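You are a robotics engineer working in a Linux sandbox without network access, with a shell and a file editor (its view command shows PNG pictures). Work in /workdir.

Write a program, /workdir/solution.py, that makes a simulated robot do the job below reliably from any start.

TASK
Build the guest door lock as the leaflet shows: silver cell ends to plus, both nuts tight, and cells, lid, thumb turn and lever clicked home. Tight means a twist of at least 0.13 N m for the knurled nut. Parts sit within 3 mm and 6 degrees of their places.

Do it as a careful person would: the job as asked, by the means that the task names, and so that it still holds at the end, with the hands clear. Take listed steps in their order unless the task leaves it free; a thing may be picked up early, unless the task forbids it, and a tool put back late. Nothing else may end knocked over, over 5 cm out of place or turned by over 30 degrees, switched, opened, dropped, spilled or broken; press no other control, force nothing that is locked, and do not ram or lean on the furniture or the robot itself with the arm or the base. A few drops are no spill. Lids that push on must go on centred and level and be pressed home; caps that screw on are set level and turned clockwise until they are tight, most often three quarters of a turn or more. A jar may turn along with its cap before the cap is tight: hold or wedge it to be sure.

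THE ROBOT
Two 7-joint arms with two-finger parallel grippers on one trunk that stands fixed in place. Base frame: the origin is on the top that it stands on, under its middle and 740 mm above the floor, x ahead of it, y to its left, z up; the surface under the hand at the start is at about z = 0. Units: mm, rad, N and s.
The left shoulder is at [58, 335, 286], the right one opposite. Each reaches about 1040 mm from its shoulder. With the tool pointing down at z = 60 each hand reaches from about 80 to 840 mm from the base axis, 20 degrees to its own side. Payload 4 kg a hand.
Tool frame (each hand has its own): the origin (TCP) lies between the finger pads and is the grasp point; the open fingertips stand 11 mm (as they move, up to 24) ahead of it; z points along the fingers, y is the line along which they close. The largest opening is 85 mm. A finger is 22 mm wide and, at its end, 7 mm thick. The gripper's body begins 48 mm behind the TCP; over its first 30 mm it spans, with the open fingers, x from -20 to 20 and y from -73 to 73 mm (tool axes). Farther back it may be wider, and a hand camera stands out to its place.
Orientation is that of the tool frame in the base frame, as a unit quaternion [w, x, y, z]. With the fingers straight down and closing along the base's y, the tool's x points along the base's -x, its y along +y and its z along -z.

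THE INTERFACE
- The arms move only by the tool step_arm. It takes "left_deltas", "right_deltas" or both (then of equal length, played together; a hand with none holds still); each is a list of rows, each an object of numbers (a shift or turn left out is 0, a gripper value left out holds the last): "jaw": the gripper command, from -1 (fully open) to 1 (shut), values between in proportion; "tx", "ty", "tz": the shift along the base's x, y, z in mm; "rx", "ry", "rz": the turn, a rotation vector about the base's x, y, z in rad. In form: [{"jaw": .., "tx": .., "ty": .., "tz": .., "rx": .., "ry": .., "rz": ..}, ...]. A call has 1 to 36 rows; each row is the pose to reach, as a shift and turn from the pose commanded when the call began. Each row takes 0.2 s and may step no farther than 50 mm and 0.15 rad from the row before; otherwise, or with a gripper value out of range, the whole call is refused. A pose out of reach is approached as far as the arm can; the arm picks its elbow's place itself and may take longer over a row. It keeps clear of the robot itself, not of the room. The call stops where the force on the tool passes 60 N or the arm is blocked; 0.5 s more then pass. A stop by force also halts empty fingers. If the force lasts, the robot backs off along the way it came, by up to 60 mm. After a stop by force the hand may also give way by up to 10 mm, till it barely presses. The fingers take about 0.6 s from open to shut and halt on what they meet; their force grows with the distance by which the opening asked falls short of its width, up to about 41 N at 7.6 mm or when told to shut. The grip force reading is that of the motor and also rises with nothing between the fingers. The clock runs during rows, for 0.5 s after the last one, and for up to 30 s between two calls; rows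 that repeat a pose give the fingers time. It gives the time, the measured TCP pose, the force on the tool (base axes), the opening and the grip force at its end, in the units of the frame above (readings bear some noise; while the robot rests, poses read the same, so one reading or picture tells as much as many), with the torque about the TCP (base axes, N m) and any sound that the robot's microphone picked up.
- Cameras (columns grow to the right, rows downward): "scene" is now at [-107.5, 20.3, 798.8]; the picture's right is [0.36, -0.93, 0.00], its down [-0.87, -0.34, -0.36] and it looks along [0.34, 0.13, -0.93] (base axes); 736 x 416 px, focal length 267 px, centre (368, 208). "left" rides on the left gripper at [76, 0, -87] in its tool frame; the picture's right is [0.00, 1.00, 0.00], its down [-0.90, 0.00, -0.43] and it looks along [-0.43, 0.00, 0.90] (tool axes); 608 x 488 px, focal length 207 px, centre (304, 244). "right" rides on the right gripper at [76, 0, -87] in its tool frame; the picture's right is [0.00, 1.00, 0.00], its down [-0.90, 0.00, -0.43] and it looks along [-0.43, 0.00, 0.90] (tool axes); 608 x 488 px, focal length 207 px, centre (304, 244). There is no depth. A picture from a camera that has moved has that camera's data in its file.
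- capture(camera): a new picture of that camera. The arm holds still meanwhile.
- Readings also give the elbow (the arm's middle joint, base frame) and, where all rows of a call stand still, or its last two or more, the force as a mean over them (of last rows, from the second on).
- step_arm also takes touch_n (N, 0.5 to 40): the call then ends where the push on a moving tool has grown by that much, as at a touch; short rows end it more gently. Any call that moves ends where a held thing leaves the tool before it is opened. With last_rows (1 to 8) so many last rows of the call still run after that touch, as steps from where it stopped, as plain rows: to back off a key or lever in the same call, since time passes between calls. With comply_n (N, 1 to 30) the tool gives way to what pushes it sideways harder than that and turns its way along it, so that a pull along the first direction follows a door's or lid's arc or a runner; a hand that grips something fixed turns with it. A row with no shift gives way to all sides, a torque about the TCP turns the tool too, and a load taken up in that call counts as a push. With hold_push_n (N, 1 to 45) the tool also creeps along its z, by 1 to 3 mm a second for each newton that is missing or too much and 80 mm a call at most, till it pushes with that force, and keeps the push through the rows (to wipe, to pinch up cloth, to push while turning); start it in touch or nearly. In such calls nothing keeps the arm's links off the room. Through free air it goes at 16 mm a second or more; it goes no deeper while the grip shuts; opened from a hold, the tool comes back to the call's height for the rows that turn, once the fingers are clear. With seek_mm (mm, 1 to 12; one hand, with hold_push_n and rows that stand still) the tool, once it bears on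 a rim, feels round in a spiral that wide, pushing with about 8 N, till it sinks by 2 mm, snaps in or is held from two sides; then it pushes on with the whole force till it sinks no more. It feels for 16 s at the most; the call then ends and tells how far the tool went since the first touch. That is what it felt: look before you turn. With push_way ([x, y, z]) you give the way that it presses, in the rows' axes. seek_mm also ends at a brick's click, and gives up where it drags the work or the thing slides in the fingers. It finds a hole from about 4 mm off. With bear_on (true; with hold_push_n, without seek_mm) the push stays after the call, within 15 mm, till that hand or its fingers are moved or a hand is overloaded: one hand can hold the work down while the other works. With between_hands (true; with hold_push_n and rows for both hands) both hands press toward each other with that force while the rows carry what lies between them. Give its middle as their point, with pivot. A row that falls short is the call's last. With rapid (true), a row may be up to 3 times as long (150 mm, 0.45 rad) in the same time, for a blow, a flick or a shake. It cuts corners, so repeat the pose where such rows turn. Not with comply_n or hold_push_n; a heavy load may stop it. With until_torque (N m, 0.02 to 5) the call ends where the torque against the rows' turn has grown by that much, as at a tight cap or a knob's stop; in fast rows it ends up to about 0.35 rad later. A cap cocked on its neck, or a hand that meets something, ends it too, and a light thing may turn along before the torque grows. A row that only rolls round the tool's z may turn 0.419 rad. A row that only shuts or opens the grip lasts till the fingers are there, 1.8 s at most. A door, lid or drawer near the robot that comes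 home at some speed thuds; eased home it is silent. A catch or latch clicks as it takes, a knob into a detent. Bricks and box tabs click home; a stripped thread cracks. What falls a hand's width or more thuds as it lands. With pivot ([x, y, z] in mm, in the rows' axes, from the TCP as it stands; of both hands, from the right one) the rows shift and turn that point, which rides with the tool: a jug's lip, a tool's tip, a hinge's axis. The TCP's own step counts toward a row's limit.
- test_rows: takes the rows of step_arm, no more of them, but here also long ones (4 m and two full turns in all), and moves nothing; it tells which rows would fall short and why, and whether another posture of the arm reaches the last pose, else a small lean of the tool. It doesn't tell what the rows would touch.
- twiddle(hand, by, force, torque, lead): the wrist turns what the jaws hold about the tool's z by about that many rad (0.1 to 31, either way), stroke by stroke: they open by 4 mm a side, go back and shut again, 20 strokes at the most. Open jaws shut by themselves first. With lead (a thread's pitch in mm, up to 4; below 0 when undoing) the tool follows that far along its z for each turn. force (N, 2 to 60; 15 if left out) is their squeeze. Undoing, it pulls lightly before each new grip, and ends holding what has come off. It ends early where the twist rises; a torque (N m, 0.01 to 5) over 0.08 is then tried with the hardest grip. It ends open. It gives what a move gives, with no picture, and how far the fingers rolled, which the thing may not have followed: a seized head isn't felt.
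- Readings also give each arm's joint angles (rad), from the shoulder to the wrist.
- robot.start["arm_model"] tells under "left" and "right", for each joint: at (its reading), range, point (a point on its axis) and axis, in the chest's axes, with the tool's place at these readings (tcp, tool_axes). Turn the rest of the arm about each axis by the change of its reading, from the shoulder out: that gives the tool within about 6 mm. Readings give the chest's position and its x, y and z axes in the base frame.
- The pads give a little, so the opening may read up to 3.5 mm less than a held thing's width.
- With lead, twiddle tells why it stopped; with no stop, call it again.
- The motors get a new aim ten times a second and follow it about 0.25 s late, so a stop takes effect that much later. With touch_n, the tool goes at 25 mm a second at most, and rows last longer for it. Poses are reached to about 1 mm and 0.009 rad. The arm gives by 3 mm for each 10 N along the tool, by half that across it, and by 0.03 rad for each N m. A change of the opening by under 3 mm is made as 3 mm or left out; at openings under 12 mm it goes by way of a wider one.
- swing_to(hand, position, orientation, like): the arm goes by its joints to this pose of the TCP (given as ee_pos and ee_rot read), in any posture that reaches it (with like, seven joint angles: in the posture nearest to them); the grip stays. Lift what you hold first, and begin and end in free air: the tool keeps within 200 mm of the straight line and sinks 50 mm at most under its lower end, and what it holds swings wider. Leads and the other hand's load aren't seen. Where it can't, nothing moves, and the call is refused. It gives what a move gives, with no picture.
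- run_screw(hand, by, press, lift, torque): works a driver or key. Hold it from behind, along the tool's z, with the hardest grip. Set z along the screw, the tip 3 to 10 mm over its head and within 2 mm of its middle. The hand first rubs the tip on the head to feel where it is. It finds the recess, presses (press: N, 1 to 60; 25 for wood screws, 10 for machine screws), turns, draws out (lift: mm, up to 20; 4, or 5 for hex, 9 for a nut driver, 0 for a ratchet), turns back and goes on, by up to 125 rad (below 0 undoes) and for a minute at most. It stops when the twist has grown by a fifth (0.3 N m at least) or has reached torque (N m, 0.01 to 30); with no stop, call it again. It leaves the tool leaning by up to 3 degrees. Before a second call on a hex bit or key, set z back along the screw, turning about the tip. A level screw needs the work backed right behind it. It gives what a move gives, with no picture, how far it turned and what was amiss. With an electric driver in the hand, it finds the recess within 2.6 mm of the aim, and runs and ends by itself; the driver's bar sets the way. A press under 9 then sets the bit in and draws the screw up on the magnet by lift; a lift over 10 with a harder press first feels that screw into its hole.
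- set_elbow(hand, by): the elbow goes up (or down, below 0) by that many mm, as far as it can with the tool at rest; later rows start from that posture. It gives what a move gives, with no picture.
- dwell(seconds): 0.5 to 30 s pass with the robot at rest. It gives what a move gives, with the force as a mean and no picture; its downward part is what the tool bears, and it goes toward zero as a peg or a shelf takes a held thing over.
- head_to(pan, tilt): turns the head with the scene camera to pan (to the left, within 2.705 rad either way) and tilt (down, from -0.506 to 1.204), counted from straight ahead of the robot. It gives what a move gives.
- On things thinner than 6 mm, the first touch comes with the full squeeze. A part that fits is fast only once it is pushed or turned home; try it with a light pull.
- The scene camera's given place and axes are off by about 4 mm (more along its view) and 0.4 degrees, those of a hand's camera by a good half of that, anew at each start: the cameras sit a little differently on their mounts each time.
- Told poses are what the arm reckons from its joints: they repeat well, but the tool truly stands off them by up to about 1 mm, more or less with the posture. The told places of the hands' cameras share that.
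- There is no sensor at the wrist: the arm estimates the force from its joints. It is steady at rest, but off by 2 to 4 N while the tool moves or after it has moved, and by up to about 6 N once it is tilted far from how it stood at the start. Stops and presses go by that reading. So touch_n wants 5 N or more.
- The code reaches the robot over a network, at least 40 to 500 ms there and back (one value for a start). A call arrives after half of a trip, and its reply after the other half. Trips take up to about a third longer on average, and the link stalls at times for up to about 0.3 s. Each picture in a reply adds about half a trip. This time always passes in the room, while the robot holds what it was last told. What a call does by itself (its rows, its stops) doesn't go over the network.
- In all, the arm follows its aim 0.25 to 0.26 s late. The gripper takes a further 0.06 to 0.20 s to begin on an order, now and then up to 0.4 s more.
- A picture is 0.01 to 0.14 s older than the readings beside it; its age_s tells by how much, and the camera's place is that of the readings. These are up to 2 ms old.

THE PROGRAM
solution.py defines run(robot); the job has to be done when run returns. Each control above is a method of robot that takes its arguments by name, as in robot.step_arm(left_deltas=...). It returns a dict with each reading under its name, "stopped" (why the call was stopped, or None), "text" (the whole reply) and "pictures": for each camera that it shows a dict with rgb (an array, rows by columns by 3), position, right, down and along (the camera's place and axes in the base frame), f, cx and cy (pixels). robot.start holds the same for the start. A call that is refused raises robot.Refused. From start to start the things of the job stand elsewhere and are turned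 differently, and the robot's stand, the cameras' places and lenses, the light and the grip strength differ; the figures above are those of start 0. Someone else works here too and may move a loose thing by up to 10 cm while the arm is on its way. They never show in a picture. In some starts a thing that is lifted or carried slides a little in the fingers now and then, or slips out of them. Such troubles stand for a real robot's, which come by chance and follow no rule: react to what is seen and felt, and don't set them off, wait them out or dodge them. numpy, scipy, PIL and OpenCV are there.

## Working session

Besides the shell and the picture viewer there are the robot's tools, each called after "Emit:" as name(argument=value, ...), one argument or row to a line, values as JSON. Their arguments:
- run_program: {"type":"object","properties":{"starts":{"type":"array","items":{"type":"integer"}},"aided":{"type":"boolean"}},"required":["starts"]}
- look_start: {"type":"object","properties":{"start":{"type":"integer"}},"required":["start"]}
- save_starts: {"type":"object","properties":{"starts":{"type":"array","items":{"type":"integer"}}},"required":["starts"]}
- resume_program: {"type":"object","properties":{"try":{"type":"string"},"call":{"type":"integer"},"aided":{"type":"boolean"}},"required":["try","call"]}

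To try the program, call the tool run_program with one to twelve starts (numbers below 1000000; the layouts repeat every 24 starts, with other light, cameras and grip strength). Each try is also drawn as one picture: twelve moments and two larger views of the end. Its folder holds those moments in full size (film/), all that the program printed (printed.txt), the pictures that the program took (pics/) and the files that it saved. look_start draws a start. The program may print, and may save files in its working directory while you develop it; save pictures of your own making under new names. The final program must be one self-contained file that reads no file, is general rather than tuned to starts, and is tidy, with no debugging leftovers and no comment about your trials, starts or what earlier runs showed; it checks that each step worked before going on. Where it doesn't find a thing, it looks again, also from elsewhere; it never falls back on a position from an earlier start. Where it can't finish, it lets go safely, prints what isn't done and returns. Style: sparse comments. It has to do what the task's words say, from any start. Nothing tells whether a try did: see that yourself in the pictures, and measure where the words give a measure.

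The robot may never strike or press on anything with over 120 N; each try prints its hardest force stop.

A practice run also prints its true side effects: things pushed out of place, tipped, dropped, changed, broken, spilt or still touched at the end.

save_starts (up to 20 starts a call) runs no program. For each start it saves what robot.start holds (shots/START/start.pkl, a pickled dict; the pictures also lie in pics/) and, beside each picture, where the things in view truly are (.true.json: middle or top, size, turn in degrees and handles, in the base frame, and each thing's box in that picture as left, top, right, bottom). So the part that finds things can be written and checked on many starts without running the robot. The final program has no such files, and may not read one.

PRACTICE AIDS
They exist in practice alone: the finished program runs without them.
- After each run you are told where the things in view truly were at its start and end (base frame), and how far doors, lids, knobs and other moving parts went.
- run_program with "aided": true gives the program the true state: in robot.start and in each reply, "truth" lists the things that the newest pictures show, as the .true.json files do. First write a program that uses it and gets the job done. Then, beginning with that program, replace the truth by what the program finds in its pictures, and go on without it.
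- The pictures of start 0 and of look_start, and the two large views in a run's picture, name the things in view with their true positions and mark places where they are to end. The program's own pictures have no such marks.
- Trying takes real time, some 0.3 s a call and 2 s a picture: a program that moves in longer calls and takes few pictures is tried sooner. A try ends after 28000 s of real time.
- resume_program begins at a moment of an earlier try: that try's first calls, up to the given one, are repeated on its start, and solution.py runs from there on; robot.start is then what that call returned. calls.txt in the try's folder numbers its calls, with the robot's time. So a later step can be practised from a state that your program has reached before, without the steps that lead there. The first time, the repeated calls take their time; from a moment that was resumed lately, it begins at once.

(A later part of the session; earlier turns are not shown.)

```bash
cd /workdir; cat src/a_geom.py src/b_shape.py src/c2_grip.py src/c_models.py
```

```text
"""Builds the guest door lock. Lengths are in mm; poses are 4 x 4 matrices in the base frame."""
import contextlib
import functools
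import itertools
from collections import namedtuple
from types import SimpleNamespace

import cv2
import numpy as np
from numpy import pi, radians
from numpy.linalg import inv, norm
from scipy.ndimage import distance_transform_edt, maximum_filter, minimum_filter, uniform_filter1d
from scipy.optimize import linprog
from scipy.spatial.distance import cdist
from scipy.spatial.transform import Rotation

# ---------------------------------------------------------------- geometry

UP = np.array([0.0, 0.0, 1.0])


def turn(x=0.0, y=0.0, z=0.0):
    pose = np.eye(4)
    pose[:3, :3] = cv2.Rodrigues(np.array([x, y, z], float))[0]
    return pose


def shift(x=0.0, y=0.0, z=0.0):
    pose = np.eye(4)
    pose[:3, 3] = x, y, z
    return pose


def flat(x, y, z, yaw):
    return shift(x, y, z) @ turn(z=yaw)


def apply(pose, points):
    return np.asarray(points, float) @ pose[:3, :3].T + pose[:3, 3]


def rotvec(pose):
    return Rotation.from_matrix(pose[:3, :3]).as_rotvec()


def twist(step):
    return shift(*step[:3]) @ turn(*step[3:])


def untwist(pose):
    return np.r_[pose[:3, 3], rotvec(pose)]


def yaw_of(pose):
    return np.arctan2(pose[1, 0], pose[0, 0])


def wrap(angle, period=2 * pi):
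    return (angle + period / 2) % period - period / 2


def unit(v):
    return v / (norm(v, axis=-1, keepdims=True) + 1e-12)


def tilted(way):
    """The least turn that takes z to that direction."""
    axis = np.cross(UP, way)
    return turn(*(unit(axis) if axis.any() else np.array([1, 0, 0])) * np.arccos(np.clip(unit(way)[2], -1, 1)))


def raised(pose, dz):
    return shift(z=dz) @ pose


def angle_between(a, b):
    return norm(rotvec(a @ inv(b)))


DOWN = turn(y=pi)

# ---------------------------------------------------------------- shapes

# A box, or with an axis a cylinder. Its edges count in a fit with the weight "trust".
Solid = namedtuple('Solid', 'lo hi stuff axis trust')


def box(x, y, z, stuff, axis=None, trust=1.0):
    """A span is (from, to) or a half width."""
    spans = np.array([s if np.ndim(s) else (-s, s) for s in (x, y, z)], float)
    return Solid(spans.min(1), spans.max(1), stuff, axis, trust)


def post(x, y, radius, z, stuff, trust=1.0):
    return box((x - radius, x + radius), (y - radius, y + radius), z, stuff, 2, trust)


def on(z):
    """The span of a mark on a face at height z."""
    return z, z + 0.05


class Shape:
    def __init__(self, solids, spacing=1.5):
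        self.solids = solids
        self.spacing = spacing
        self.lo = np.array([s.lo for s in solids])
        self.hi = np.array([s.hi for s in solids])
        self.stuff = np.array([STUFFS.index(s.stuff) for s in solids])
        self.bulky = (self.hi - self.lo).min(1) > 0.1
        self.low, self.high = self.lo.min(0), self.hi.max(0)
        self.middle, self.radius = (self.low + self.high) / 2, norm(self.high - self.low) / 2
        self.balance = np.average((self.lo + self.hi) / 2, 0, (self.hi - self.lo).prod(1))

    def cast(self, eye, rays):
        """For unit rays from the eye: how far they go, and the solid and face they meet."""
        best, met = np.full(len(rays), np.inf), np.zeros(len(rays), int)
        faces = np.zeros(len(rays), int)
        rays = np.where(np.abs(rays) < 1e-9, 1e-9, rays)
        for i, s in enumerate(self.solids):
            a, b = (s.lo - eye) / rays, (s.hi - eye) / rays
            enter, leave = np.minimum(a, b), np.maximum(a, b).min(1)
            face, enter = enter.argmax(1), enter.max(1)
            if s.axis is not None:
                across = [k for k in range(3) if k != s.axis]
                start, way = (eye - (s.lo + s.hi) / 2)[across], rays[:, across]
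                radius = (s.hi - s.lo)[across].mean() / 2 - 0.01
                a, b = (way ** 2).sum(1), way @ start
                gap = b * b - a * (start @ start - radius ** 2)
                root = np.sqrt(np.maximum(gap, 0))
                face = np.where((-b - root) / a > enter, 3, face)
                enter = np.maximum(enter, (-b - root) / a)
                leave = np.where(gap > 0, np.minimum(leave, (root - b) / a), -np.inf)
            hit = (enter < leave) & (enter > 0) & (enter < best)
            best[hit], met[hit], faces[hit] = enter[hit], i, face[hit]
        return best, met, faces

    def edges(self, eye):
        """Points on the edges and outlines, with their directions, solids and edge numbers."""
        found = []
        for i, s in enumerate(self.solids):
            if not s.trust:
                continue
            size, unit = s.hi - s.lo, np.eye(3)
            ends = [(1,) if size[k] < 0.1 else (0, 1) for k in range(3)]
            lines = []
            if s.axis is None:
                for k in range(3):
                    u, v = (k + 1) % 3, (k + 2) % 3
                    lines += [(k, a * unit[u] + b * unit[v]) for a in ends[u] for b in ends[v]]
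            else:
                k, u, v = s.axis, (s.axis + 1) % 3, (s.axis + 2) % 3
                angles = np.linspace(0, 2 * pi, max(12, int(pi * size[u] / self.spacing)), False)
                cos, sin = np.cos(angles)[:, None], np.sin(angles)[:, None]
                ring = (1 + cos) / 2 * unit[u] + (1 + sin) / 2 * unit[v]
                found += [(s.lo + (ring + a * unit[k]) * size, cos * unit[v] - sin * unit[u], i)
                          for a in ends[k]]
                off = eye - (s.lo + s.hi) / 2
                spread = np.arccos(min(1.0, size[u] / 2 / (np.hypot(off[u], off[v]) + 1e-9)))
                for a in np.arctan2(off[v], off[u]) + np.array([-spread, spread]):
                    lines.append((k, (1 + np.cos(a)) / 2 * unit[u] + (1 + np.sin(a)) / 2 * unit[v]))
            for k, corner in lines:
                if size[k] > 2.5:
                    count = int(np.clip(size[k] / self.spacing, 2, 50))
                    along = np.linspace(1, size[k] - 1, count)[:, None] * unit[k]
                    found.append((s.lo + corner * size + along, np.tile(unit[k], (count, 1)), i))
        counts = [len(f[0]) for f in found]
        return (np.vstack([f[0] for f in found]), np.vstack([f[1] for f in found]),
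                np.repeat([f[2] for f in found], counts), np.repeat(np.arange(len(found)), counts))

    def skin(self):
        """Points on the surface, closer together on small solids."""
        found = []
        for s in itertools.compress(self.solids, self.bulky):
            half = (s.hi - s.lo) / 2
            spacing = np.clip(np.median(half) / 2.2, 3, 10)
            grid = np.meshgrid(*[np.linspace(-1, 1, int(2 * h / spacing) + 2) for h in half])
            points = np.stack(grid, -1).reshape(-1, 3)
            points = points[np.abs(points).max(1) == 1]
            if s.axis is not None:
                across = [k for k in range(3) if k != s.axis]
                points[:, across] /= np.maximum(norm(points[:, across], axis=1), 1)[:, None]
            found.append(s.lo + (1 + points) * half)
        points = np.vstack(found)
        return points[self.distance(points) > -0.3]

    def distance(self, points):
        """How far the points are from the shape; below 0 inside it."""
        best = np.full(len(points), np.inf)
        for s in itertools.compress(self.solids, self.bulky):
            off, half = np.abs(points - (s.lo + s.hi) / 2), (s.hi - s.lo) / 2
            if s.axis is None:
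                out = off - half
            else:
                u, v = (s.axis + 1) % 3, (s.axis + 2) % 3
                out = np.c_[np.hypot(off[:, u], off[:, v]) - half[u], off[:, s.axis] - half[s.axis]]
            best = np.minimum(best, norm(np.maximum(out, 0), axis=1) + np.minimum(out.max(1), 0))
        return best


class Thing:
    def __init__(self, kind, pose, shape=None):
        self.kind, self.pose, self.shape = kind, pose, shape or SHAPES[kind]

    @property
    def middle(self):
        return apply(self.pose, self.shape.middle)

    @property
    def skin(self):
        return apply(self.pose, self.shape.skin)

    def cast(self, eye, rays, limits):
        """The rays that meet the thing within their limits, how far they go, and the stuff and face they meet."""
        off, back = self.middle - eye, inv(self.pose)
        near = np.flatnonzero(off @ off - (rays @ off) ** 2 < self.shape.radius ** 2)
        if not len(near):
            return near, near, near, near
        far, met, face = self.shape.cast(apply(back, eye), rays[near] @ back[:3, :3].T)
        hit = far < limits[near]
        return near[hit], far[hit], self.shape.stuff[met[hit]], face[hit]

    def gap(self, points, enough=15.0):
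        """The least distance from the points, as far as it is under enough."""
        local = apply(inv(self.pose), points)
        local = local[((local > self.shape.low - enough) & (local < self.shape.high + enough)).all(1)]
        return min(enough, self.shape.distance(local).min()) if len(local) else enough


def tip_reach(opening):
    """How far the fingertips stand ahead of the TCP."""
    return float(np.interp(opening, [0, 8, 21, 42, 64, 85], [24.4, 24.7, 24.5, 22.6, 18.3, 11.2]))


@functools.cache
def gripper(opening):
    half, tip = opening / 2, tip_reach(opening)
    solids = [box(20, 42, (-103, -48), 'black', trust=0),
              box((-55, -20), 18, (-125, -85), 'black', trust=0),
              box((60, 99), 18, (-135, -88), 'black', trust=0),
              box((-45, 85), 50, (-178, -133), 'white', trust=0),
              post(0, 0, 40, (-135, -100), 'black', 0),
              post(0, 0, 46, (-310, -178), 'white', 0)]
    for s in SIGNS:
        solids += [box(11, (s * half, s * (half + 6.7)), (tip - 37.5, tip), 'black'),
                   box(9, (s * (half + 6), s * (half + 13)), (tip - 40, tip - 6), 'black', trust=0),
                   box(14.5, (s * (half + 1), s * (half + 20)), (tip - 50, tip - 36), 'black', trust=0),
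                   box(14.5, (s * (half + 10), s * (half + 35)), (tip - 62, tip - 44), 'black', trust=0),
                   box(19.5, (s * (half / 2 + 1), s * (half / 2 + 47)), (-62, tip - 56), 'black', trust=0),
                   box(19.5, (s * 10, s * 72), (-90, -55), 'black', trust=0)]
    return Shape(solids)

# ---------------------------------------------------------------- the kit
# Each thing's origin lies under its middle. The door's x runs towards the cells, its y towards its label.

STUFFS = ['table', 'door', 'wood', 'brass', 'green', 'blue', 'red', 'steel', 'grey', 'black', 'white']
LETTERS = (70, 25)
WORK_AREA = (350, 600)
TOP, PLATE, COVER_TOP = 60.0, 64.0, 86.0
SPINDLE_X, TAILPIECE_X, STUD_XS = -101.4, -57.4, (-140.5, 15.6)
SIGNS = (-1, 1)
SHAPES = {
    'door': Shape([
        box(185, (-60, 70), (16, TOP), 'door'),
        box(151.4, 24, (TOP, PLATE), 'steel'),
        box((91.7, 148.3), (41.7, 58.3), on(TOP), 'white'),
        *[box((s * 132, s * 168), (-80, 90), (0, 16), 'wood', trust=0) for s in SIGNS],
        box((-113, -89), (-68, -60), (30, 46), 'brass', trust=0),
        box((SPINDLE_X - 24, SPINDLE_X + 24), 24, (PLATE, 68), 'steel', trust=0),
        *[box((48, 138), (s * 22.5, s * 24), (PLATE, 67.5), 'steel', trust=0) for s in SIGNS],
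        *[post(x, y, 3.45, (PLATE, 68), 'brass') for x, y in ((-36.4, 14), (-36.4, -14), (-4.4, 7), (-4.4, -14))],
        *[post(x, y, 1.5, (68, 73), 'brass', 0) for x, y in ((-36.4, -14), (-4.4, 7))],
        *[post(x, 0, 3.9, (PLATE, 83.3), 'steel') for x in STUD_XS],
        *[post(x, 0, 2.3, (83.3, 95), 'steel', 0.3) for x in STUD_XS],
    ]),
    'cassette': Shape([
        box(20, 20, (0, 12), 'grey'),
        post(0, 0, 13, (12, 14), 'brass'),
        box(5.7, 5.7, on(14), 'black', trust=0.2),
    ]),
    'board': Shape([
        box(22, 21, (0, 1.5), 'green'),
        box(8.9, 9.8, (1.5, 12.6), 'steel'),
        box((-6, 11.6), (14.4, 18.8), (1.5, 5), 'white'),
        *[box((x - 3, x + 3), (y - 2.5, y + 2.5), (1.5, 2.6), 'black', trust=0.7)
          for x, y in ((-17, 10), (-17, 0), (0, -16), (15, -8))],
    ]),
    'block': Shape([box(75, 20, (0, 26), 'wood')]),
    'spindle': Shape([box(4, 4, (0, 70), 'steel')]),
    'tailpiece': Shape([box(3, 3, (0, 56), 'brass')]),
    'holder': Shape([
        box((-53.5, 58.5), 22, (0, 2.4), 'black'),
        *[box((2.5 + s * 54.2, 2.5 + s * 56), 22, (2.4, 13.6), 'black') for s in SIGNS],
        *[box((-51.7, 56.7), (s * 19.8, s * 22), (2.4, 11.4), 'black') for s in SIGNS],
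        box((1.5, 3.5), 19.8, (2.4, 13.4), 'black', trust=0.5),
        box((-51.7, 56.7), 3, (2.4, 10.2), 'black', trust=0.5),
        box((-58.5, -53.5), 6, (0, 6.5), 'red'),
    ]),
    'cell': Shape([
        box((-25, 12), 7, (0, 14), 'blue', 0),
        box((12, 25), 7, (0, 14), 'steel', 0),
    ]),
    'cover': Shape([
        box(91.5, 28, (0, 26), 'brass'),
        *[post(x, 0, radius, on(26), 'black') for x, radius in ((-76.7, 2.7), (-38.4, 6.9), (5.6, 5.4), (79.3, 2.9))],
    ]),
    'nut': Shape([
        post(0, 0, 8.9, (0, 11.5), 'steel'),
        post(0, 0, 7.6, (11.5, 13.3), 'steel', 0.3),
    ], spacing=0.8),
    'lid': Shape([box(62.7, 27.8, (0, 26), 'grey')]),
    'thumb turn': Shape([
        post(0, 0, 11.8, (0, 6), 'brass'),
        box(17, 6.1, (6, 20.8), 'brass'),
        box(15.8, 4.8, (20.8, 22), 'brass', trust=0.3),
    ]),
    'lever': Shape([
        post(0, 0, 12.8, (0, 44.6), 'brass'),
        box(9.8, (5, 113), (35, 42.4), 'brass'),
        box(6.3, (5, 115), (32.2, 44.7), 'brass'),
    ]),
    'rest': Shape([box(66.5, 20, (0, 8.5), 'wood')]),
    'prop': Shape([box(6.5, 12, (0, 31.5), 'wood'), box((-109.5, -103.5), 3, (0, 11.5), 'steel')]),
}
FOLDS = {'cassette': 4, 'spindle': 4, 'tailpiece': 4, 'nut': 12, 'thumb turn': 2, 'block': 2, 'rest': 2}
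# Which of its own directions a thing can have up as it lies. The first is how it is laid out.
X, Y, Z = np.eye(3)
RESTS = {
    'cassette': [Z, -Z, X], 'board': [Z, -Z], 'spindle': [X, Z], 'tailpiece': [X, Z], 'holder': [Z, -Z, Y, -Y],
    'cell': [Z], 'cover': [Z, -Z, Y, -Y], 'nut': [Z, -Z, X], 'lid': [Z, -Z, Y, -Y],
    'thumb turn': [Z, -Z, Y - 0.38 * Z, X], 'lever': [X - Y / 37, -X - Y / 37, -Z, Z - 0.315 * Y],
    'block': [Z], 'rest': [Z], 'prop': [],
}
KIT = [*RESTS, 'cell', 'cell', 'cell', 'nut', 'rest']
PINS = ('spindle', 'tailpiece')
# Things that stand in or on another, and where.
STANDS = {'spindle': ('block', shift(-50, 0, 6)), 'tailpiece': ('block', shift(z=6)), 'prop': ('rest', shift(60, 0, 8.5))}


def alike(kind):
    """The turns that leave a thing looking the same."""
    count = FOLDS.get(kind, 1)
    turns = [turn(z=2 * pi * k / count) for k in range(count)]
    if kind in PINS:
        turns += [shift(z=SHAPES[kind].high[2]) @ turn(x=pi) @ same for same in turns]
    return turns


def lying(kind, up):
    """The pose of a thing that lies on z = 0 with its middle over the origin."""
    shape = SHAPES[kind]
    pose = tilted(up).T @ shift(*-shape.middle)
    return raised(pose, -apply(pose, shape.skin)[:, 2].min())


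def tipped(kind, ups):
    """Which of its directions a thing has up once it has tipped over, for each that it has up when let go."""
    points = SHAPES[kind].skin - SHAPES[kind].balance
    for _ in range(70):
        low = points[(ups @ points.T).argmin(-1)]
        ups = unit(ups + 0.03 * unit(low - (low * ups).sum(-1, keepdims=True) * ups))
    rests = np.array([same[:3, :3] @ unit(up) for up in RESTS[kind] for same in alike(kind)])
    return rests[(ups @ rests.T).argmax(-1)]


def settled(kind, pose, up):
    """The pose on the bench that a thing falls into, to end with that direction of its own up."""
    centre = apply(pose, SHAPES[kind].middle)
    pose = shift(*centre) @ tilted(pose[:3, :3] @ up).T @ shift(*-centre) @ pose
    return raised(pose, -apply(pose, SHAPES[kind].skin)[:, 2].min())
```

```bash
cd /workdir; cat src/d_view.py src/e_find.py
```

```text
# ---------------------------------------------------------------- pictures

MOUNT = shift(75.8, 0, -86.8) @ turn(y=-np.arcsin(0.43)) @ turn(z=pi / 2)


class View:
    def __init__(self, picture, bench, arm=None):
        self.bench, self.arm = bench, arm
        self.f, self.centre = picture['f'], np.array([picture['cx'], picture['cy']]) - 0.5
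        self.rgb = cv2.GaussianBlur(picture['rgb'][..., :3].astype(np.float32), (0, 0), 0.6)
        self.size = np.array(self.rgb.shape[1::-1])
        self.told = np.eye(4)
        self.told[:3] = np.array([picture[k] for k in ('right', 'down', 'along', 'position')]).T
        hands = {a: a.hand for a in bench.arms}
        self.hand = hands.get(arm)
        self.robot = [bench.body, *hands.values(), *[link for a in bench.arms for link in a.links]]

    @property
    def pose(self):
        return self.hand.pose @ self.arm.camera.pose if self.arm else self.told

    def project(self, points):
        local = apply(inv(self.pose), points)
        depth = np.maximum(local[..., 2:], 1e-3)
        return self.centre + self.f * local[..., :2] / depth, depth[..., 0]

    def rays(self, pixels):
        rays = np.c_[(pixels - self.centre) / self.f, np.ones(len(pixels))] @ self.pose[:3, :3].T
        return rays / norm(rays, axis=1)[:, None]

    def inside(self, pixels, border=3):
        return ((pixels > border) & (pixels < self.size - 1 - border)).all(-1)

    def cast(self, pixels, things):
        """What the things should show at these pixels: range, stuff and a number for the face."""
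        eye, rays = self.pose[:3, 3], self.rays(pixels)
        best = np.where(rays[:, 2] < 0, eye[2] / np.maximum(-rays[:, 2], 1e-6), 1e6)
        stuff, label = np.zeros(len(rays), int), np.full(len(rays), -1)
        for n, thing in enumerate(things):
            met, far, shown, face = thing.cast(eye, rays, best)
            best[met], stuff[met], label[met] = far, shown, n * 1000 + shown * 4 + face
        return best, stuff, label

    def across(self, points, ways):
        """Pixels of edge points, the edges' normals in the picture, and pixels per mm along the edge."""
        pixels = self.project(points)[0]
        along = (self.project(points + 0.1 * ways)[0] - pixels) * 10
        length = norm(along, axis=1) + 1e-9
        return pixels, np.c_[-along[:, 1], along[:, 0]] / length[:, None], length


def sample(image, pixels):
    pixels = pixels.astype(np.float32)
    return cv2.remap(image, pixels[..., 0], pixels[..., 1], cv2.INTER_LINEAR, borderMode=cv2.BORDER_REPLICATE)


class Outline:
    """The edges of a thing that a view should show."""

    def __init__(self, thing, view, others):
        self.thing, self.view = thing, view
        eye = view.pose[:3, 3]
        points, ways, solid, edge = thing.shape.edges(apply(inv(thing.pose), eye))
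        world = apply(thing.pose, points)
        pixels, normal, length = view.across(world, ways @ thing.pose[:3, :3].T)
        keep = np.flatnonzero(view.inside(pixels) & (length > 0.15))
        pixels, normal = pixels[keep], normal[keep]
        things = [thing] + [t for t in others + view.robot if t is not thing]
        probes = pixels + np.array([0, -0.3, 0.3, -2, 2])[:, None, None] * normal
        far, stuff, label = (a.reshape(5, -1) for a in view.cast(probes.reshape(-1, 2), things))
        reach = norm(world[keep] - eye, axis=1)
        seen = (far[0] > reach - 0.5) & ((label[1] != label[2]) | (np.abs(far[1] - far[2]) > 3))
        seen &= ((label[3:] // 1000 <= 0) | (far[3:] > reach - 3)).all(0)
        lone = (label[1] == label[3]) & (label[2] == label[4])
        weight = np.array([s.trust for s in thing.shape.solids], float)[solid[keep]]
        weight *= np.where(lone, 1, 0.15) * np.where(stuff[1] == stuff[2], 0.4, 1)
        weight *= np.where(world[keep, 2] < 0.7, 0.3, 1) * np.minimum(1, length[keep] * thing.shape.spacing / 1.5)
        keep = keep[seen]
        self.points, self.ways, self.solid, self.edge = points[keep], ways[keep], solid[keep], edge[keep]
        self.weight, self.sides = weight[seen], stuff[1:3, seen]

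    def profile(self, reach):
        """The points, the edge strength every half pixel to either side of them, and their pixels per mm."""
        view, pose = self.view, self.thing.pose
        world = apply(pose, self.points)
        pixels, normal, _ = view.across(world, self.ways @ pose[:3, :3].T)
        steps = np.arange(-reach - 1, reach + 1.01, 0.5)
        colours = sample(view.rgb, pixels[:, None] + steps[:, None] * normal[:, None])
        slope = colours[:, 2:] - colours[:, :-2]
        for lag in SIGNS:
            slope = slope + 0.5 * np.roll(slope, lag, 0) * (np.roll(self.edge, lag) == self.edge)[:, None, None]
        camera = view.pose
        depth = (world - camera[:3, 3]) @ camera[:3, 2]
        gain = np.c_[normal * view.f, -((pixels - view.centre) * normal).sum(1)] / depth[:, None]
        return world, norm(slope, axis=2) / 2.25, gain @ camera[:3, :3].T

    def measure(self, reach):
        """The points, how far off the best edge within reach is and how clear, and their pixels per mm."""
        world, strength, gain = self.profile(reach)
        left, mid, right = strength[:, :-2], strength[:, 1:-1], strength[:, 2:]
        steps = np.arange(-reach, reach + 0.01, 0.5)
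        merit = (mid >= left) * (mid > right) * mid / (mid + 25) / (1 + (steps / reach) ** 2 * 2)
        rows, best = np.arange(len(mid)), merit.argmax(1)
        left, mid, right = left[rows, best], mid[rows, best], right[rows, best]
        offset = steps[best] + 0.25 * np.clip((right - left) / (2 * mid - left - right + 1e-6), -1, 1)
        return world, offset, (merit[rows, best] > 0) * mid ** 2 / (mid ** 2 + 100), gain


def jacobian(frame, points, gain):
    """Pixel offsets per twist of the points in that frame."""
    axes = frame[:3, :3]
    return np.c_[gain @ axes, np.cross(points - frame[:3, 3], gain) @ axes]


def robust(offset, reach):
    return 1 / (1 + (offset / (0.5 * reach - 0.25)) ** 2) ** 2


# A freedom in a fit: the mover's pose may twist in the frame, by about sigma along and about each axis.
Play = namedtuple('Play', 'mover frame sigma')


def play(mover, frame, along, about):
    return Play(mover, frame, np.r_[np.broadcast_to(along, 3), np.broadcast_to(about, 3)] + 1e-6)


def fit(things, views, others, plays, reaches=(4, 3, 2, 1.5, 1.5)):
    """Moves things, hands and cameras until the things' edges lie on those in the pictures."""
    firsts = [p.mover.pose for p in plays]
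    sigma = np.concatenate([p.sigma for p in plays])
    state = np.zeros(len(sigma))
    for count, reach in enumerate(reaches):
        if count % 2 == 0:
            outlines = [Outline(t, v, things + others) for v in views for t in things
                        if t.kind != 'hand' or t is v.hand]
        matrix, vector = np.diag(sigma ** -2), -state / sigma ** 2
        for outline in outlines:
            if len(outline.points) < 3:
                continue
            view = outline.view
            world, offset, clear, gain = outline.measure(reach)
            slopes = np.zeros((len(world), len(sigma)))
            for k, (mover, frame, _) in enumerate(plays):
                sign = (mover is outline.thing) - (mover is view.hand)
                if view.arm and mover is view.arm.camera:
                    sign, frame = -1, view.hand.pose @ frame
                if sign:
                    slopes[:, 6 * k:6 * k + 6] = sign * jacobian(frame, world, gain)
            weight = outline.weight * clear * robust(offset, reach) / 0.5 ** 2
            matrix += slopes.T @ (slopes * weight[:, None])
            vector += slopes.T @ (weight * offset)
        state += np.linalg.solve(matrix, vector)
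        for (mover, frame, _), first, step in zip(plays, firsts, state.reshape(-1, 6)):
            mover.pose = frame @ twist(step) @ inv(frame) @ first
    return state.reshape(-1, 6)


def sweep(thing, views, others, frame, spans, count=13):
    """Tries the thing on a grid of twists in the frame and leaves it where its edges fit best."""
    axes = [np.linspace(-s, s, count) if s else [0.0] for s in spans]
    grid = np.array(list(itertools.product(*axes)))
    score = np.zeros(len(grid))
    for view in views:
        outline = Outline(thing, view, others)
        if len(outline.points) < 3:
            continue
        world, strength, gain = outline.profile(24)
        merit = uniform_filter1d(strength ** 2 / (strength ** 2 + 150), 3, axis=1)
        rows = np.arange(0, len(world), len(world) // 400 + 1)
        at = np.rint(2 * grid @ jacobian(frame, world, gain)[rows].T).astype(int) + merit.shape[1] // 2
        score += merit[rows, np.clip(at, 0, merit.shape[1] - 1)] @ outline.weight[rows]
    score *= 1 - 0.03 * ((grid / np.maximum(spans, 1e-9)) ** 2).sum(1)
    thing.pose = frame @ twist(grid[score.argmax()]) @ inv(frame) @ thing.pose


def edge_support(thing, views, others):
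    """The share of the thing's edges that the views show where they should be."""
    found = expected = 0.0
    for view in views:
        outline = Outline(thing, view, others)
        if len(outline.points) >= 3:
            _, offset, clear, _ = outline.measure(2)
            found += outline.weight @ (clear * robust(offset, 3))
            expected += outline.weight.sum()
    return found / (expected + 3)


def refit(thing, views, others, frame, along, about, spans, pitches=(0,)):
    """Fits a thing near its pose; or farther off, if the views clearly favour that. Returns the support."""
    first, found = thing.pose, []
    for pitch in (None, *pitches):
        thing.pose = frame @ turn(y=pitch or 0) @ inv(frame) @ first
        if pitch is not None:
            sweep(thing, views, others, frame, spans, 9)
        fit([thing], views, others, [play(thing, frame, along, np.maximum(about, [0, 0.03 * (pitch is not None), 0]))])
        support = edge_support(thing, views, others)
        found.append((support if pitch is None else (support - 0.08) / 1.25, support, thing.pose))
        if found[0][1] > 0.6:
            break
    thing.dbg = [round(float(f[1]), 2) for f in (found[0], max(found[1:] or found, key=lambda f: f[1]))]  # dbg
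    _, support, thing.pose = max(found, key=lambda entry: entry[0])
    return support

# ---------------------------------------------------------------- colours

# A small network that tells the stuffs apart, in light and in shade. A row is one unit: eleven
# weights for the cues and a bias, in hundredths, then its votes for the stuffs, in tenths.
NET = np.array('''
    4   19 -142   10   72 -406    1  -52  -28   11 -364   43   42   90  -25  -76  -65   69  -31   99    1  -65   -3
  -31  471 -798  110  132 -999   13   43   63   73  358    5 -101    5   40  -28   -5   -3   16   50   40  -32    8
   45  125  -75   37   56   17  -56  -19   98   35  -52   -8  -99   86   96   12  -42  -28   33   -7  -50    7    9
 -105  -21 -304   42   77 -999  -27   84  106 -130 -238    3   21    2  -89  -34  -13  -16   68  -85  -32  112   46
  -18   42  -50   37  -26  104   10    2  118  -18 -173    6    7  -49  -58   53  -27   38    4   99    3  -16  -58
   55 -118  237  -45  -85  396    7  -23  -22  527 -999  -11   19   35  -18  -25   32   14   18   42 -120  -14   14
   49   -7  187   50    2  -41   -1  -55   -3   26  123   44   85  -99  -14   53   40  -11  -17  -85  -38  -21   75
  -48 -158 -469  -15 -152 -580    8   -7   27  -15 -460  -30  -30  -36   64   -2   -1   39    7   33  -99  -55   84
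   48  324 -571   55  182 -224   47   -6  -86  103   83  -40   99    0   -4   50    5   12   -1  -62  -83   26   -6
   -6 -169   -4   29 -101 -125  -28   35   34   26  858   31   71   -5   18  -25   16   41  -25    3   17  -99  -16
   16  -16   57   -3   66  277   -3  -12   25  176 -328   19   86   -7   -8   64   -4  -88  -63  -99   69   -5   54
  -49 -191 -282  -57 -115 -506    7  -71   21  180  168   25  -18  -53    9   23  -48   23   11  -16   99   39  -78
   -9  -62   82  -36  -31 -116  -89 -114  -34  -15  116   51   21    4  -53   13  -13  -45  -57   24   13    6   99
   14  -61   -7   74  215  357  -11   34  -35  133  329  -42  -35  -31  -21  -28   -5   -1   -1   75   99   -3  -83
  -45   -5  511   41 -149  443   -9   -8   71 -170  312   62   21    7  -99   25   68   29  -46   58  -40    8  -43
   29   19  201   33    5  139  -12   65  -56   67   63    9  -99  -50  -51   92   38  -79  -34   22   45   26   85
    0    0    0    0    0    0    0    0    0    0    0  100   22  -19   43  -21  -15   -5  -18   20   15   -1  -21
'''.split(), np.float32).reshape(-1, 12 + len(STUFFS))


def tint(rgb, table):
    """Brightness, redness and greenness against the table."""
    red, green, blue = np.moveaxis(np.log((rgb / table + 0.12) / 1.12), -1, 0)
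    return np.stack([(red + green + blue) / 3, red - blue, green - (red + blue) / 2], -1)


def table_colour(colours):
    """The commonest pale colour."""
    colours = colours[::len(colours) // 1500 + 1] + 1
    tints = tint(colours, np.median(colours, 0)) / [0.15, 0.03, 0.02]
    near = cdist(tints, tints) < 1
    return np.median(colours[near[(near.sum(1) * colours[:, 2] ** 2).argmax()]], 0)


def likeness(tints):
    """How much each pixel looks like each stuff, from 0 to 1. The room around the bench counts as white."""
    near, wide = (cv2.GaussianBlur(tints, (0, 0), sigma) for sigma in (1.5, 5))
    rough = cv2.morphologyEx(tints[..., 0], cv2.MORPH_GRADIENT, np.ones((3, 3)))
    cues = np.dstack([tints, near, rough, cv2.GaussianBlur(rough, (0, 0), 2), (tints - wide)[..., 0], wide[..., 1:]])
    votes = np.maximum(cues.reshape(-1, 11) @ NET[:, :11].T + NET[:, 11], 0) @ NET[:, 12:] / 1000
    odds = np.exp(votes - votes.max(1, keepdims=True))
    return 2 - 2 / (1 + odds / odds.sum(1, keepdims=True))


class Canvas:
    """What each second pixel of a view looks like, and what the known things would show there."""

    def __init__(self, view, things):
        self.view, self.eye, self.size = view, view.pose[:3, 3], view.size // 2
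        pixels = np.indices(self.size[::-1]).reshape(2, -1).T[:, ::-1] * 2 + 0.5
        self.rays = view.rays(pixels).astype(np.float32)
        far, stuff, label = view.cast(pixels, view.robot + things)
        self.far, self.stuff = np.float32(far), np.uint8(stuff)
        colours = cv2.resize(view.rgb, tuple(self.size), interpolation=cv2.INTER_AREA)
        off = np.abs(self.eye + self.rays * self.far[:, None] - view.bench.middle)
        bare = (self.stuff == 0) & (self.far < 3 * self.eye[2]) & (off[:, :2] < WORK_AREA).all(1)
        table = table_colour(colours.reshape(-1, 3)[bare | (bare.sum() < 100)])
        self.looks = np.float16(likeness(tint(colours, table)))
        self.on_robot = (label >= 0) & (label < 1000 * len(view.robot))
        self.paint()

    def paint(self, *things):
        for thing in things:
            met, far, stuff, _ = thing.cast(self.eye, self.rays, self.far)
            self.far[met], self.stuff[met] = far, stuff
        edges = cv2.morphologyEx(self.stuff.reshape(self.size[::-1]), cv2.MORPH_GRADIENT, np.ones((5, 5)))
        self.explained = np.maximum(self.looks[np.arange(len(self.stuff)), self.stuff], np.float32(self.on_robot))
        self.explained = np.maximum(self.explained, (edges.ravel() > 0) * self.looks[:, STUFFS.index('steel')])

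    def spill(self, at, shape):
        """How far these pixels show unexplained stuff of that shape, or the room."""
        alike = self.looks[at[:, None], [*{*shape.stuff[shape.bulky], STUFFS.index('white')}]].sum(1)
        return (1 - self.explained[at]) * np.minimum(1, alike + 0.2)

    def gains(self, thing):
        """The pixels that would show the thing, and how much better that would explain each."""
        met, _, stuff, _ = thing.cast(self.eye, self.rays, self.far)
        return met, self.looks[met, stuff] - self.explained[met]

    def lacks(self, thing):
        """Whether there is plainly bare table where a known thing should be."""
        met = thing.cast(self.eye, self.rays, self.far + 0.1)[0]
        return len(met) > 40 and norm(thing.middle - self.eye) < 350 and self.looks[met, 0].mean() > 0.85

    def around(self, at):
        mask = np.zeros(self.size[::-1], np.uint8)
        mask.flat[at] = 1
        return np.flatnonzero(cv2.dilate(mask, np.ones((9, 9))) > cv2.dilate(mask, np.ones((5, 5))))

    def locate(self, points):
        """The points in view, their pixels, and weights by how near they are."""
        pixels, depth = self.view.project(points)
        seen = np.flatnonzero(self.view.inside(pixels) & (depth > 10))
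        at = (pixels[seen] / 2).astype(int) @ [1, self.size[0]]
        reach = norm(points[seen] - self.eye, axis=1)
        free = reach < self.far[at] + 4
        return seen[free], at[free], (300 / reach[free]) ** 2


def colour_match(thing, canvases):
    gains = np.concatenate([canvas.gains(thing)[1] for canvas in canvases])
    return gains.sum() / (len(gains) + 10)


def strangeness(thing, canvases):
    """How far the thing seems to be a piece of something larger."""
    rings = np.concatenate([c.spill(c.around(c.gains(thing)[0]), thing.shape) for c in canvases])
    return rings.sum() / (len(rings) + 1)


def lettering(lid, views):
    """How well the words on the lid read along its x."""
    words = cv2.putText(np.zeros((90, 330), np.float32), '4 x AA', (10, 75), cv2.FONT_HERSHEY_SIMPLEX, 2.5, 1, 11)
    words = cv2.copyMakeBorder(words[np.ix_(words.any(1), np.arange(*np.flatnonzero(words.any(0))[[0, -1]]))], 8, 8, 8, 8, 0)
    words = cv2.GaussianBlur(cv2.resize(words, LETTERS, interpolation=cv2.INTER_AREA), (0, 0), 1)
    x, y = np.meshgrid(np.arange(-22, 22, 0.5), np.arange(10, -10, -0.5))
    face = apply(lid.pose, np.dstack([x, y, np.full(x.shape, 26)]))
    patches = [sample(view.rgb, view.project(face)[0]).mean(2) for view in views]
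    return sum(max(0, cv2.matchTemplate(patch, words, cv2.TM_CCOEFF_NORMED).max()) ** 4 for patch in patches)


def stencils(thing, cell):
    """Seen from above: where the thing shows each of its main stuffs, and a ring around it."""
    half = int(thing.shape.radius / cell) + 5
    x, y = (np.indices((2 * half + 1,) * 2) - half) * cell
    rays = np.c_[x.ravel() / 1e5, y.ravel() / 1e5, -np.ones(x.size)]
    met, _, stuff, _ = thing.cast(1e5 * UP, rays / norm(rays, axis=1)[:, None], np.full(x.size, np.inf))
    shown = np.full(x.shape, -1)
    shown.flat[met] = stuff
    counts = np.bincount(stuff)
    masks = {s: np.float32(shown == s) / len(met) for s in np.argsort(-counts)[:2] if counts[s] > len(met) / 10}
    ring = np.float32(maximum_filter(shown >= 0, 9) & ~maximum_filter(shown >= 0, 5))
    return masks, 0.7 * ring / ring.sum()


def likely_poses(kind, up, canvases, ground, count):
    """Scores and poses, lying on a grid of ground points, at which a thing best explains the colours."""
    thing, cell = Thing(kind, lying(kind, up)), ground[1, 0, 0] - ground[0, 0, 0]
    masks, ring = stencils(thing, cell)
    points = ground.reshape(-1, 3) + UP * thing.middle[2]
    gains, weights = np.zeros((len(masks) + 1, len(points))), np.full(len(points), 0.1)
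    for canvas in canvases:
        seen, at, weight = canvas.locate(points)
        gains[:-1, seen] += weight * (canvas.looks[at[:, None], list(masks)].T - canvas.explained[at])
        gains[-1, seen] += weight * canvas.spill(at, thing.shape)
        weights[seen] += weight
    layers = list(zip(np.float32(gains / weights).reshape(-1, *ground.shape[:2]), [*masks.values(), -ring]))
    yaws = np.arange(0, 2 * pi / (FOLDS.get(kind, 1) if up[2] else 1) - 0.01, min(0.26, 12 / thing.shape.radius))
    scores = []
    for yaw in yaws:
        spin = cv2.getRotationMatrix2D((len(ring) // 2,) * 2, np.degrees(yaw), 1)
        scores.append(sum(cv2.filter2D(image, -1, cv2.warpAffine(mask, spin, ring.shape), borderType=cv2.BORDER_CONSTANT)
                          for image, mask in layers))
    best, found = np.max(scores, 0), []
    for _ in range(count):
        at = np.unravel_index(best.argmax(), best.shape)
        found.append((best[at], flat(*ground[at], yaws[np.argmax([s[at] for s in scores])]) @ thing.pose))
        best[norm(ground[..., :2] - ground[at][:2], axis=2) < max(15, thing.shape.radius * 0.6)] = -1
    return found
```

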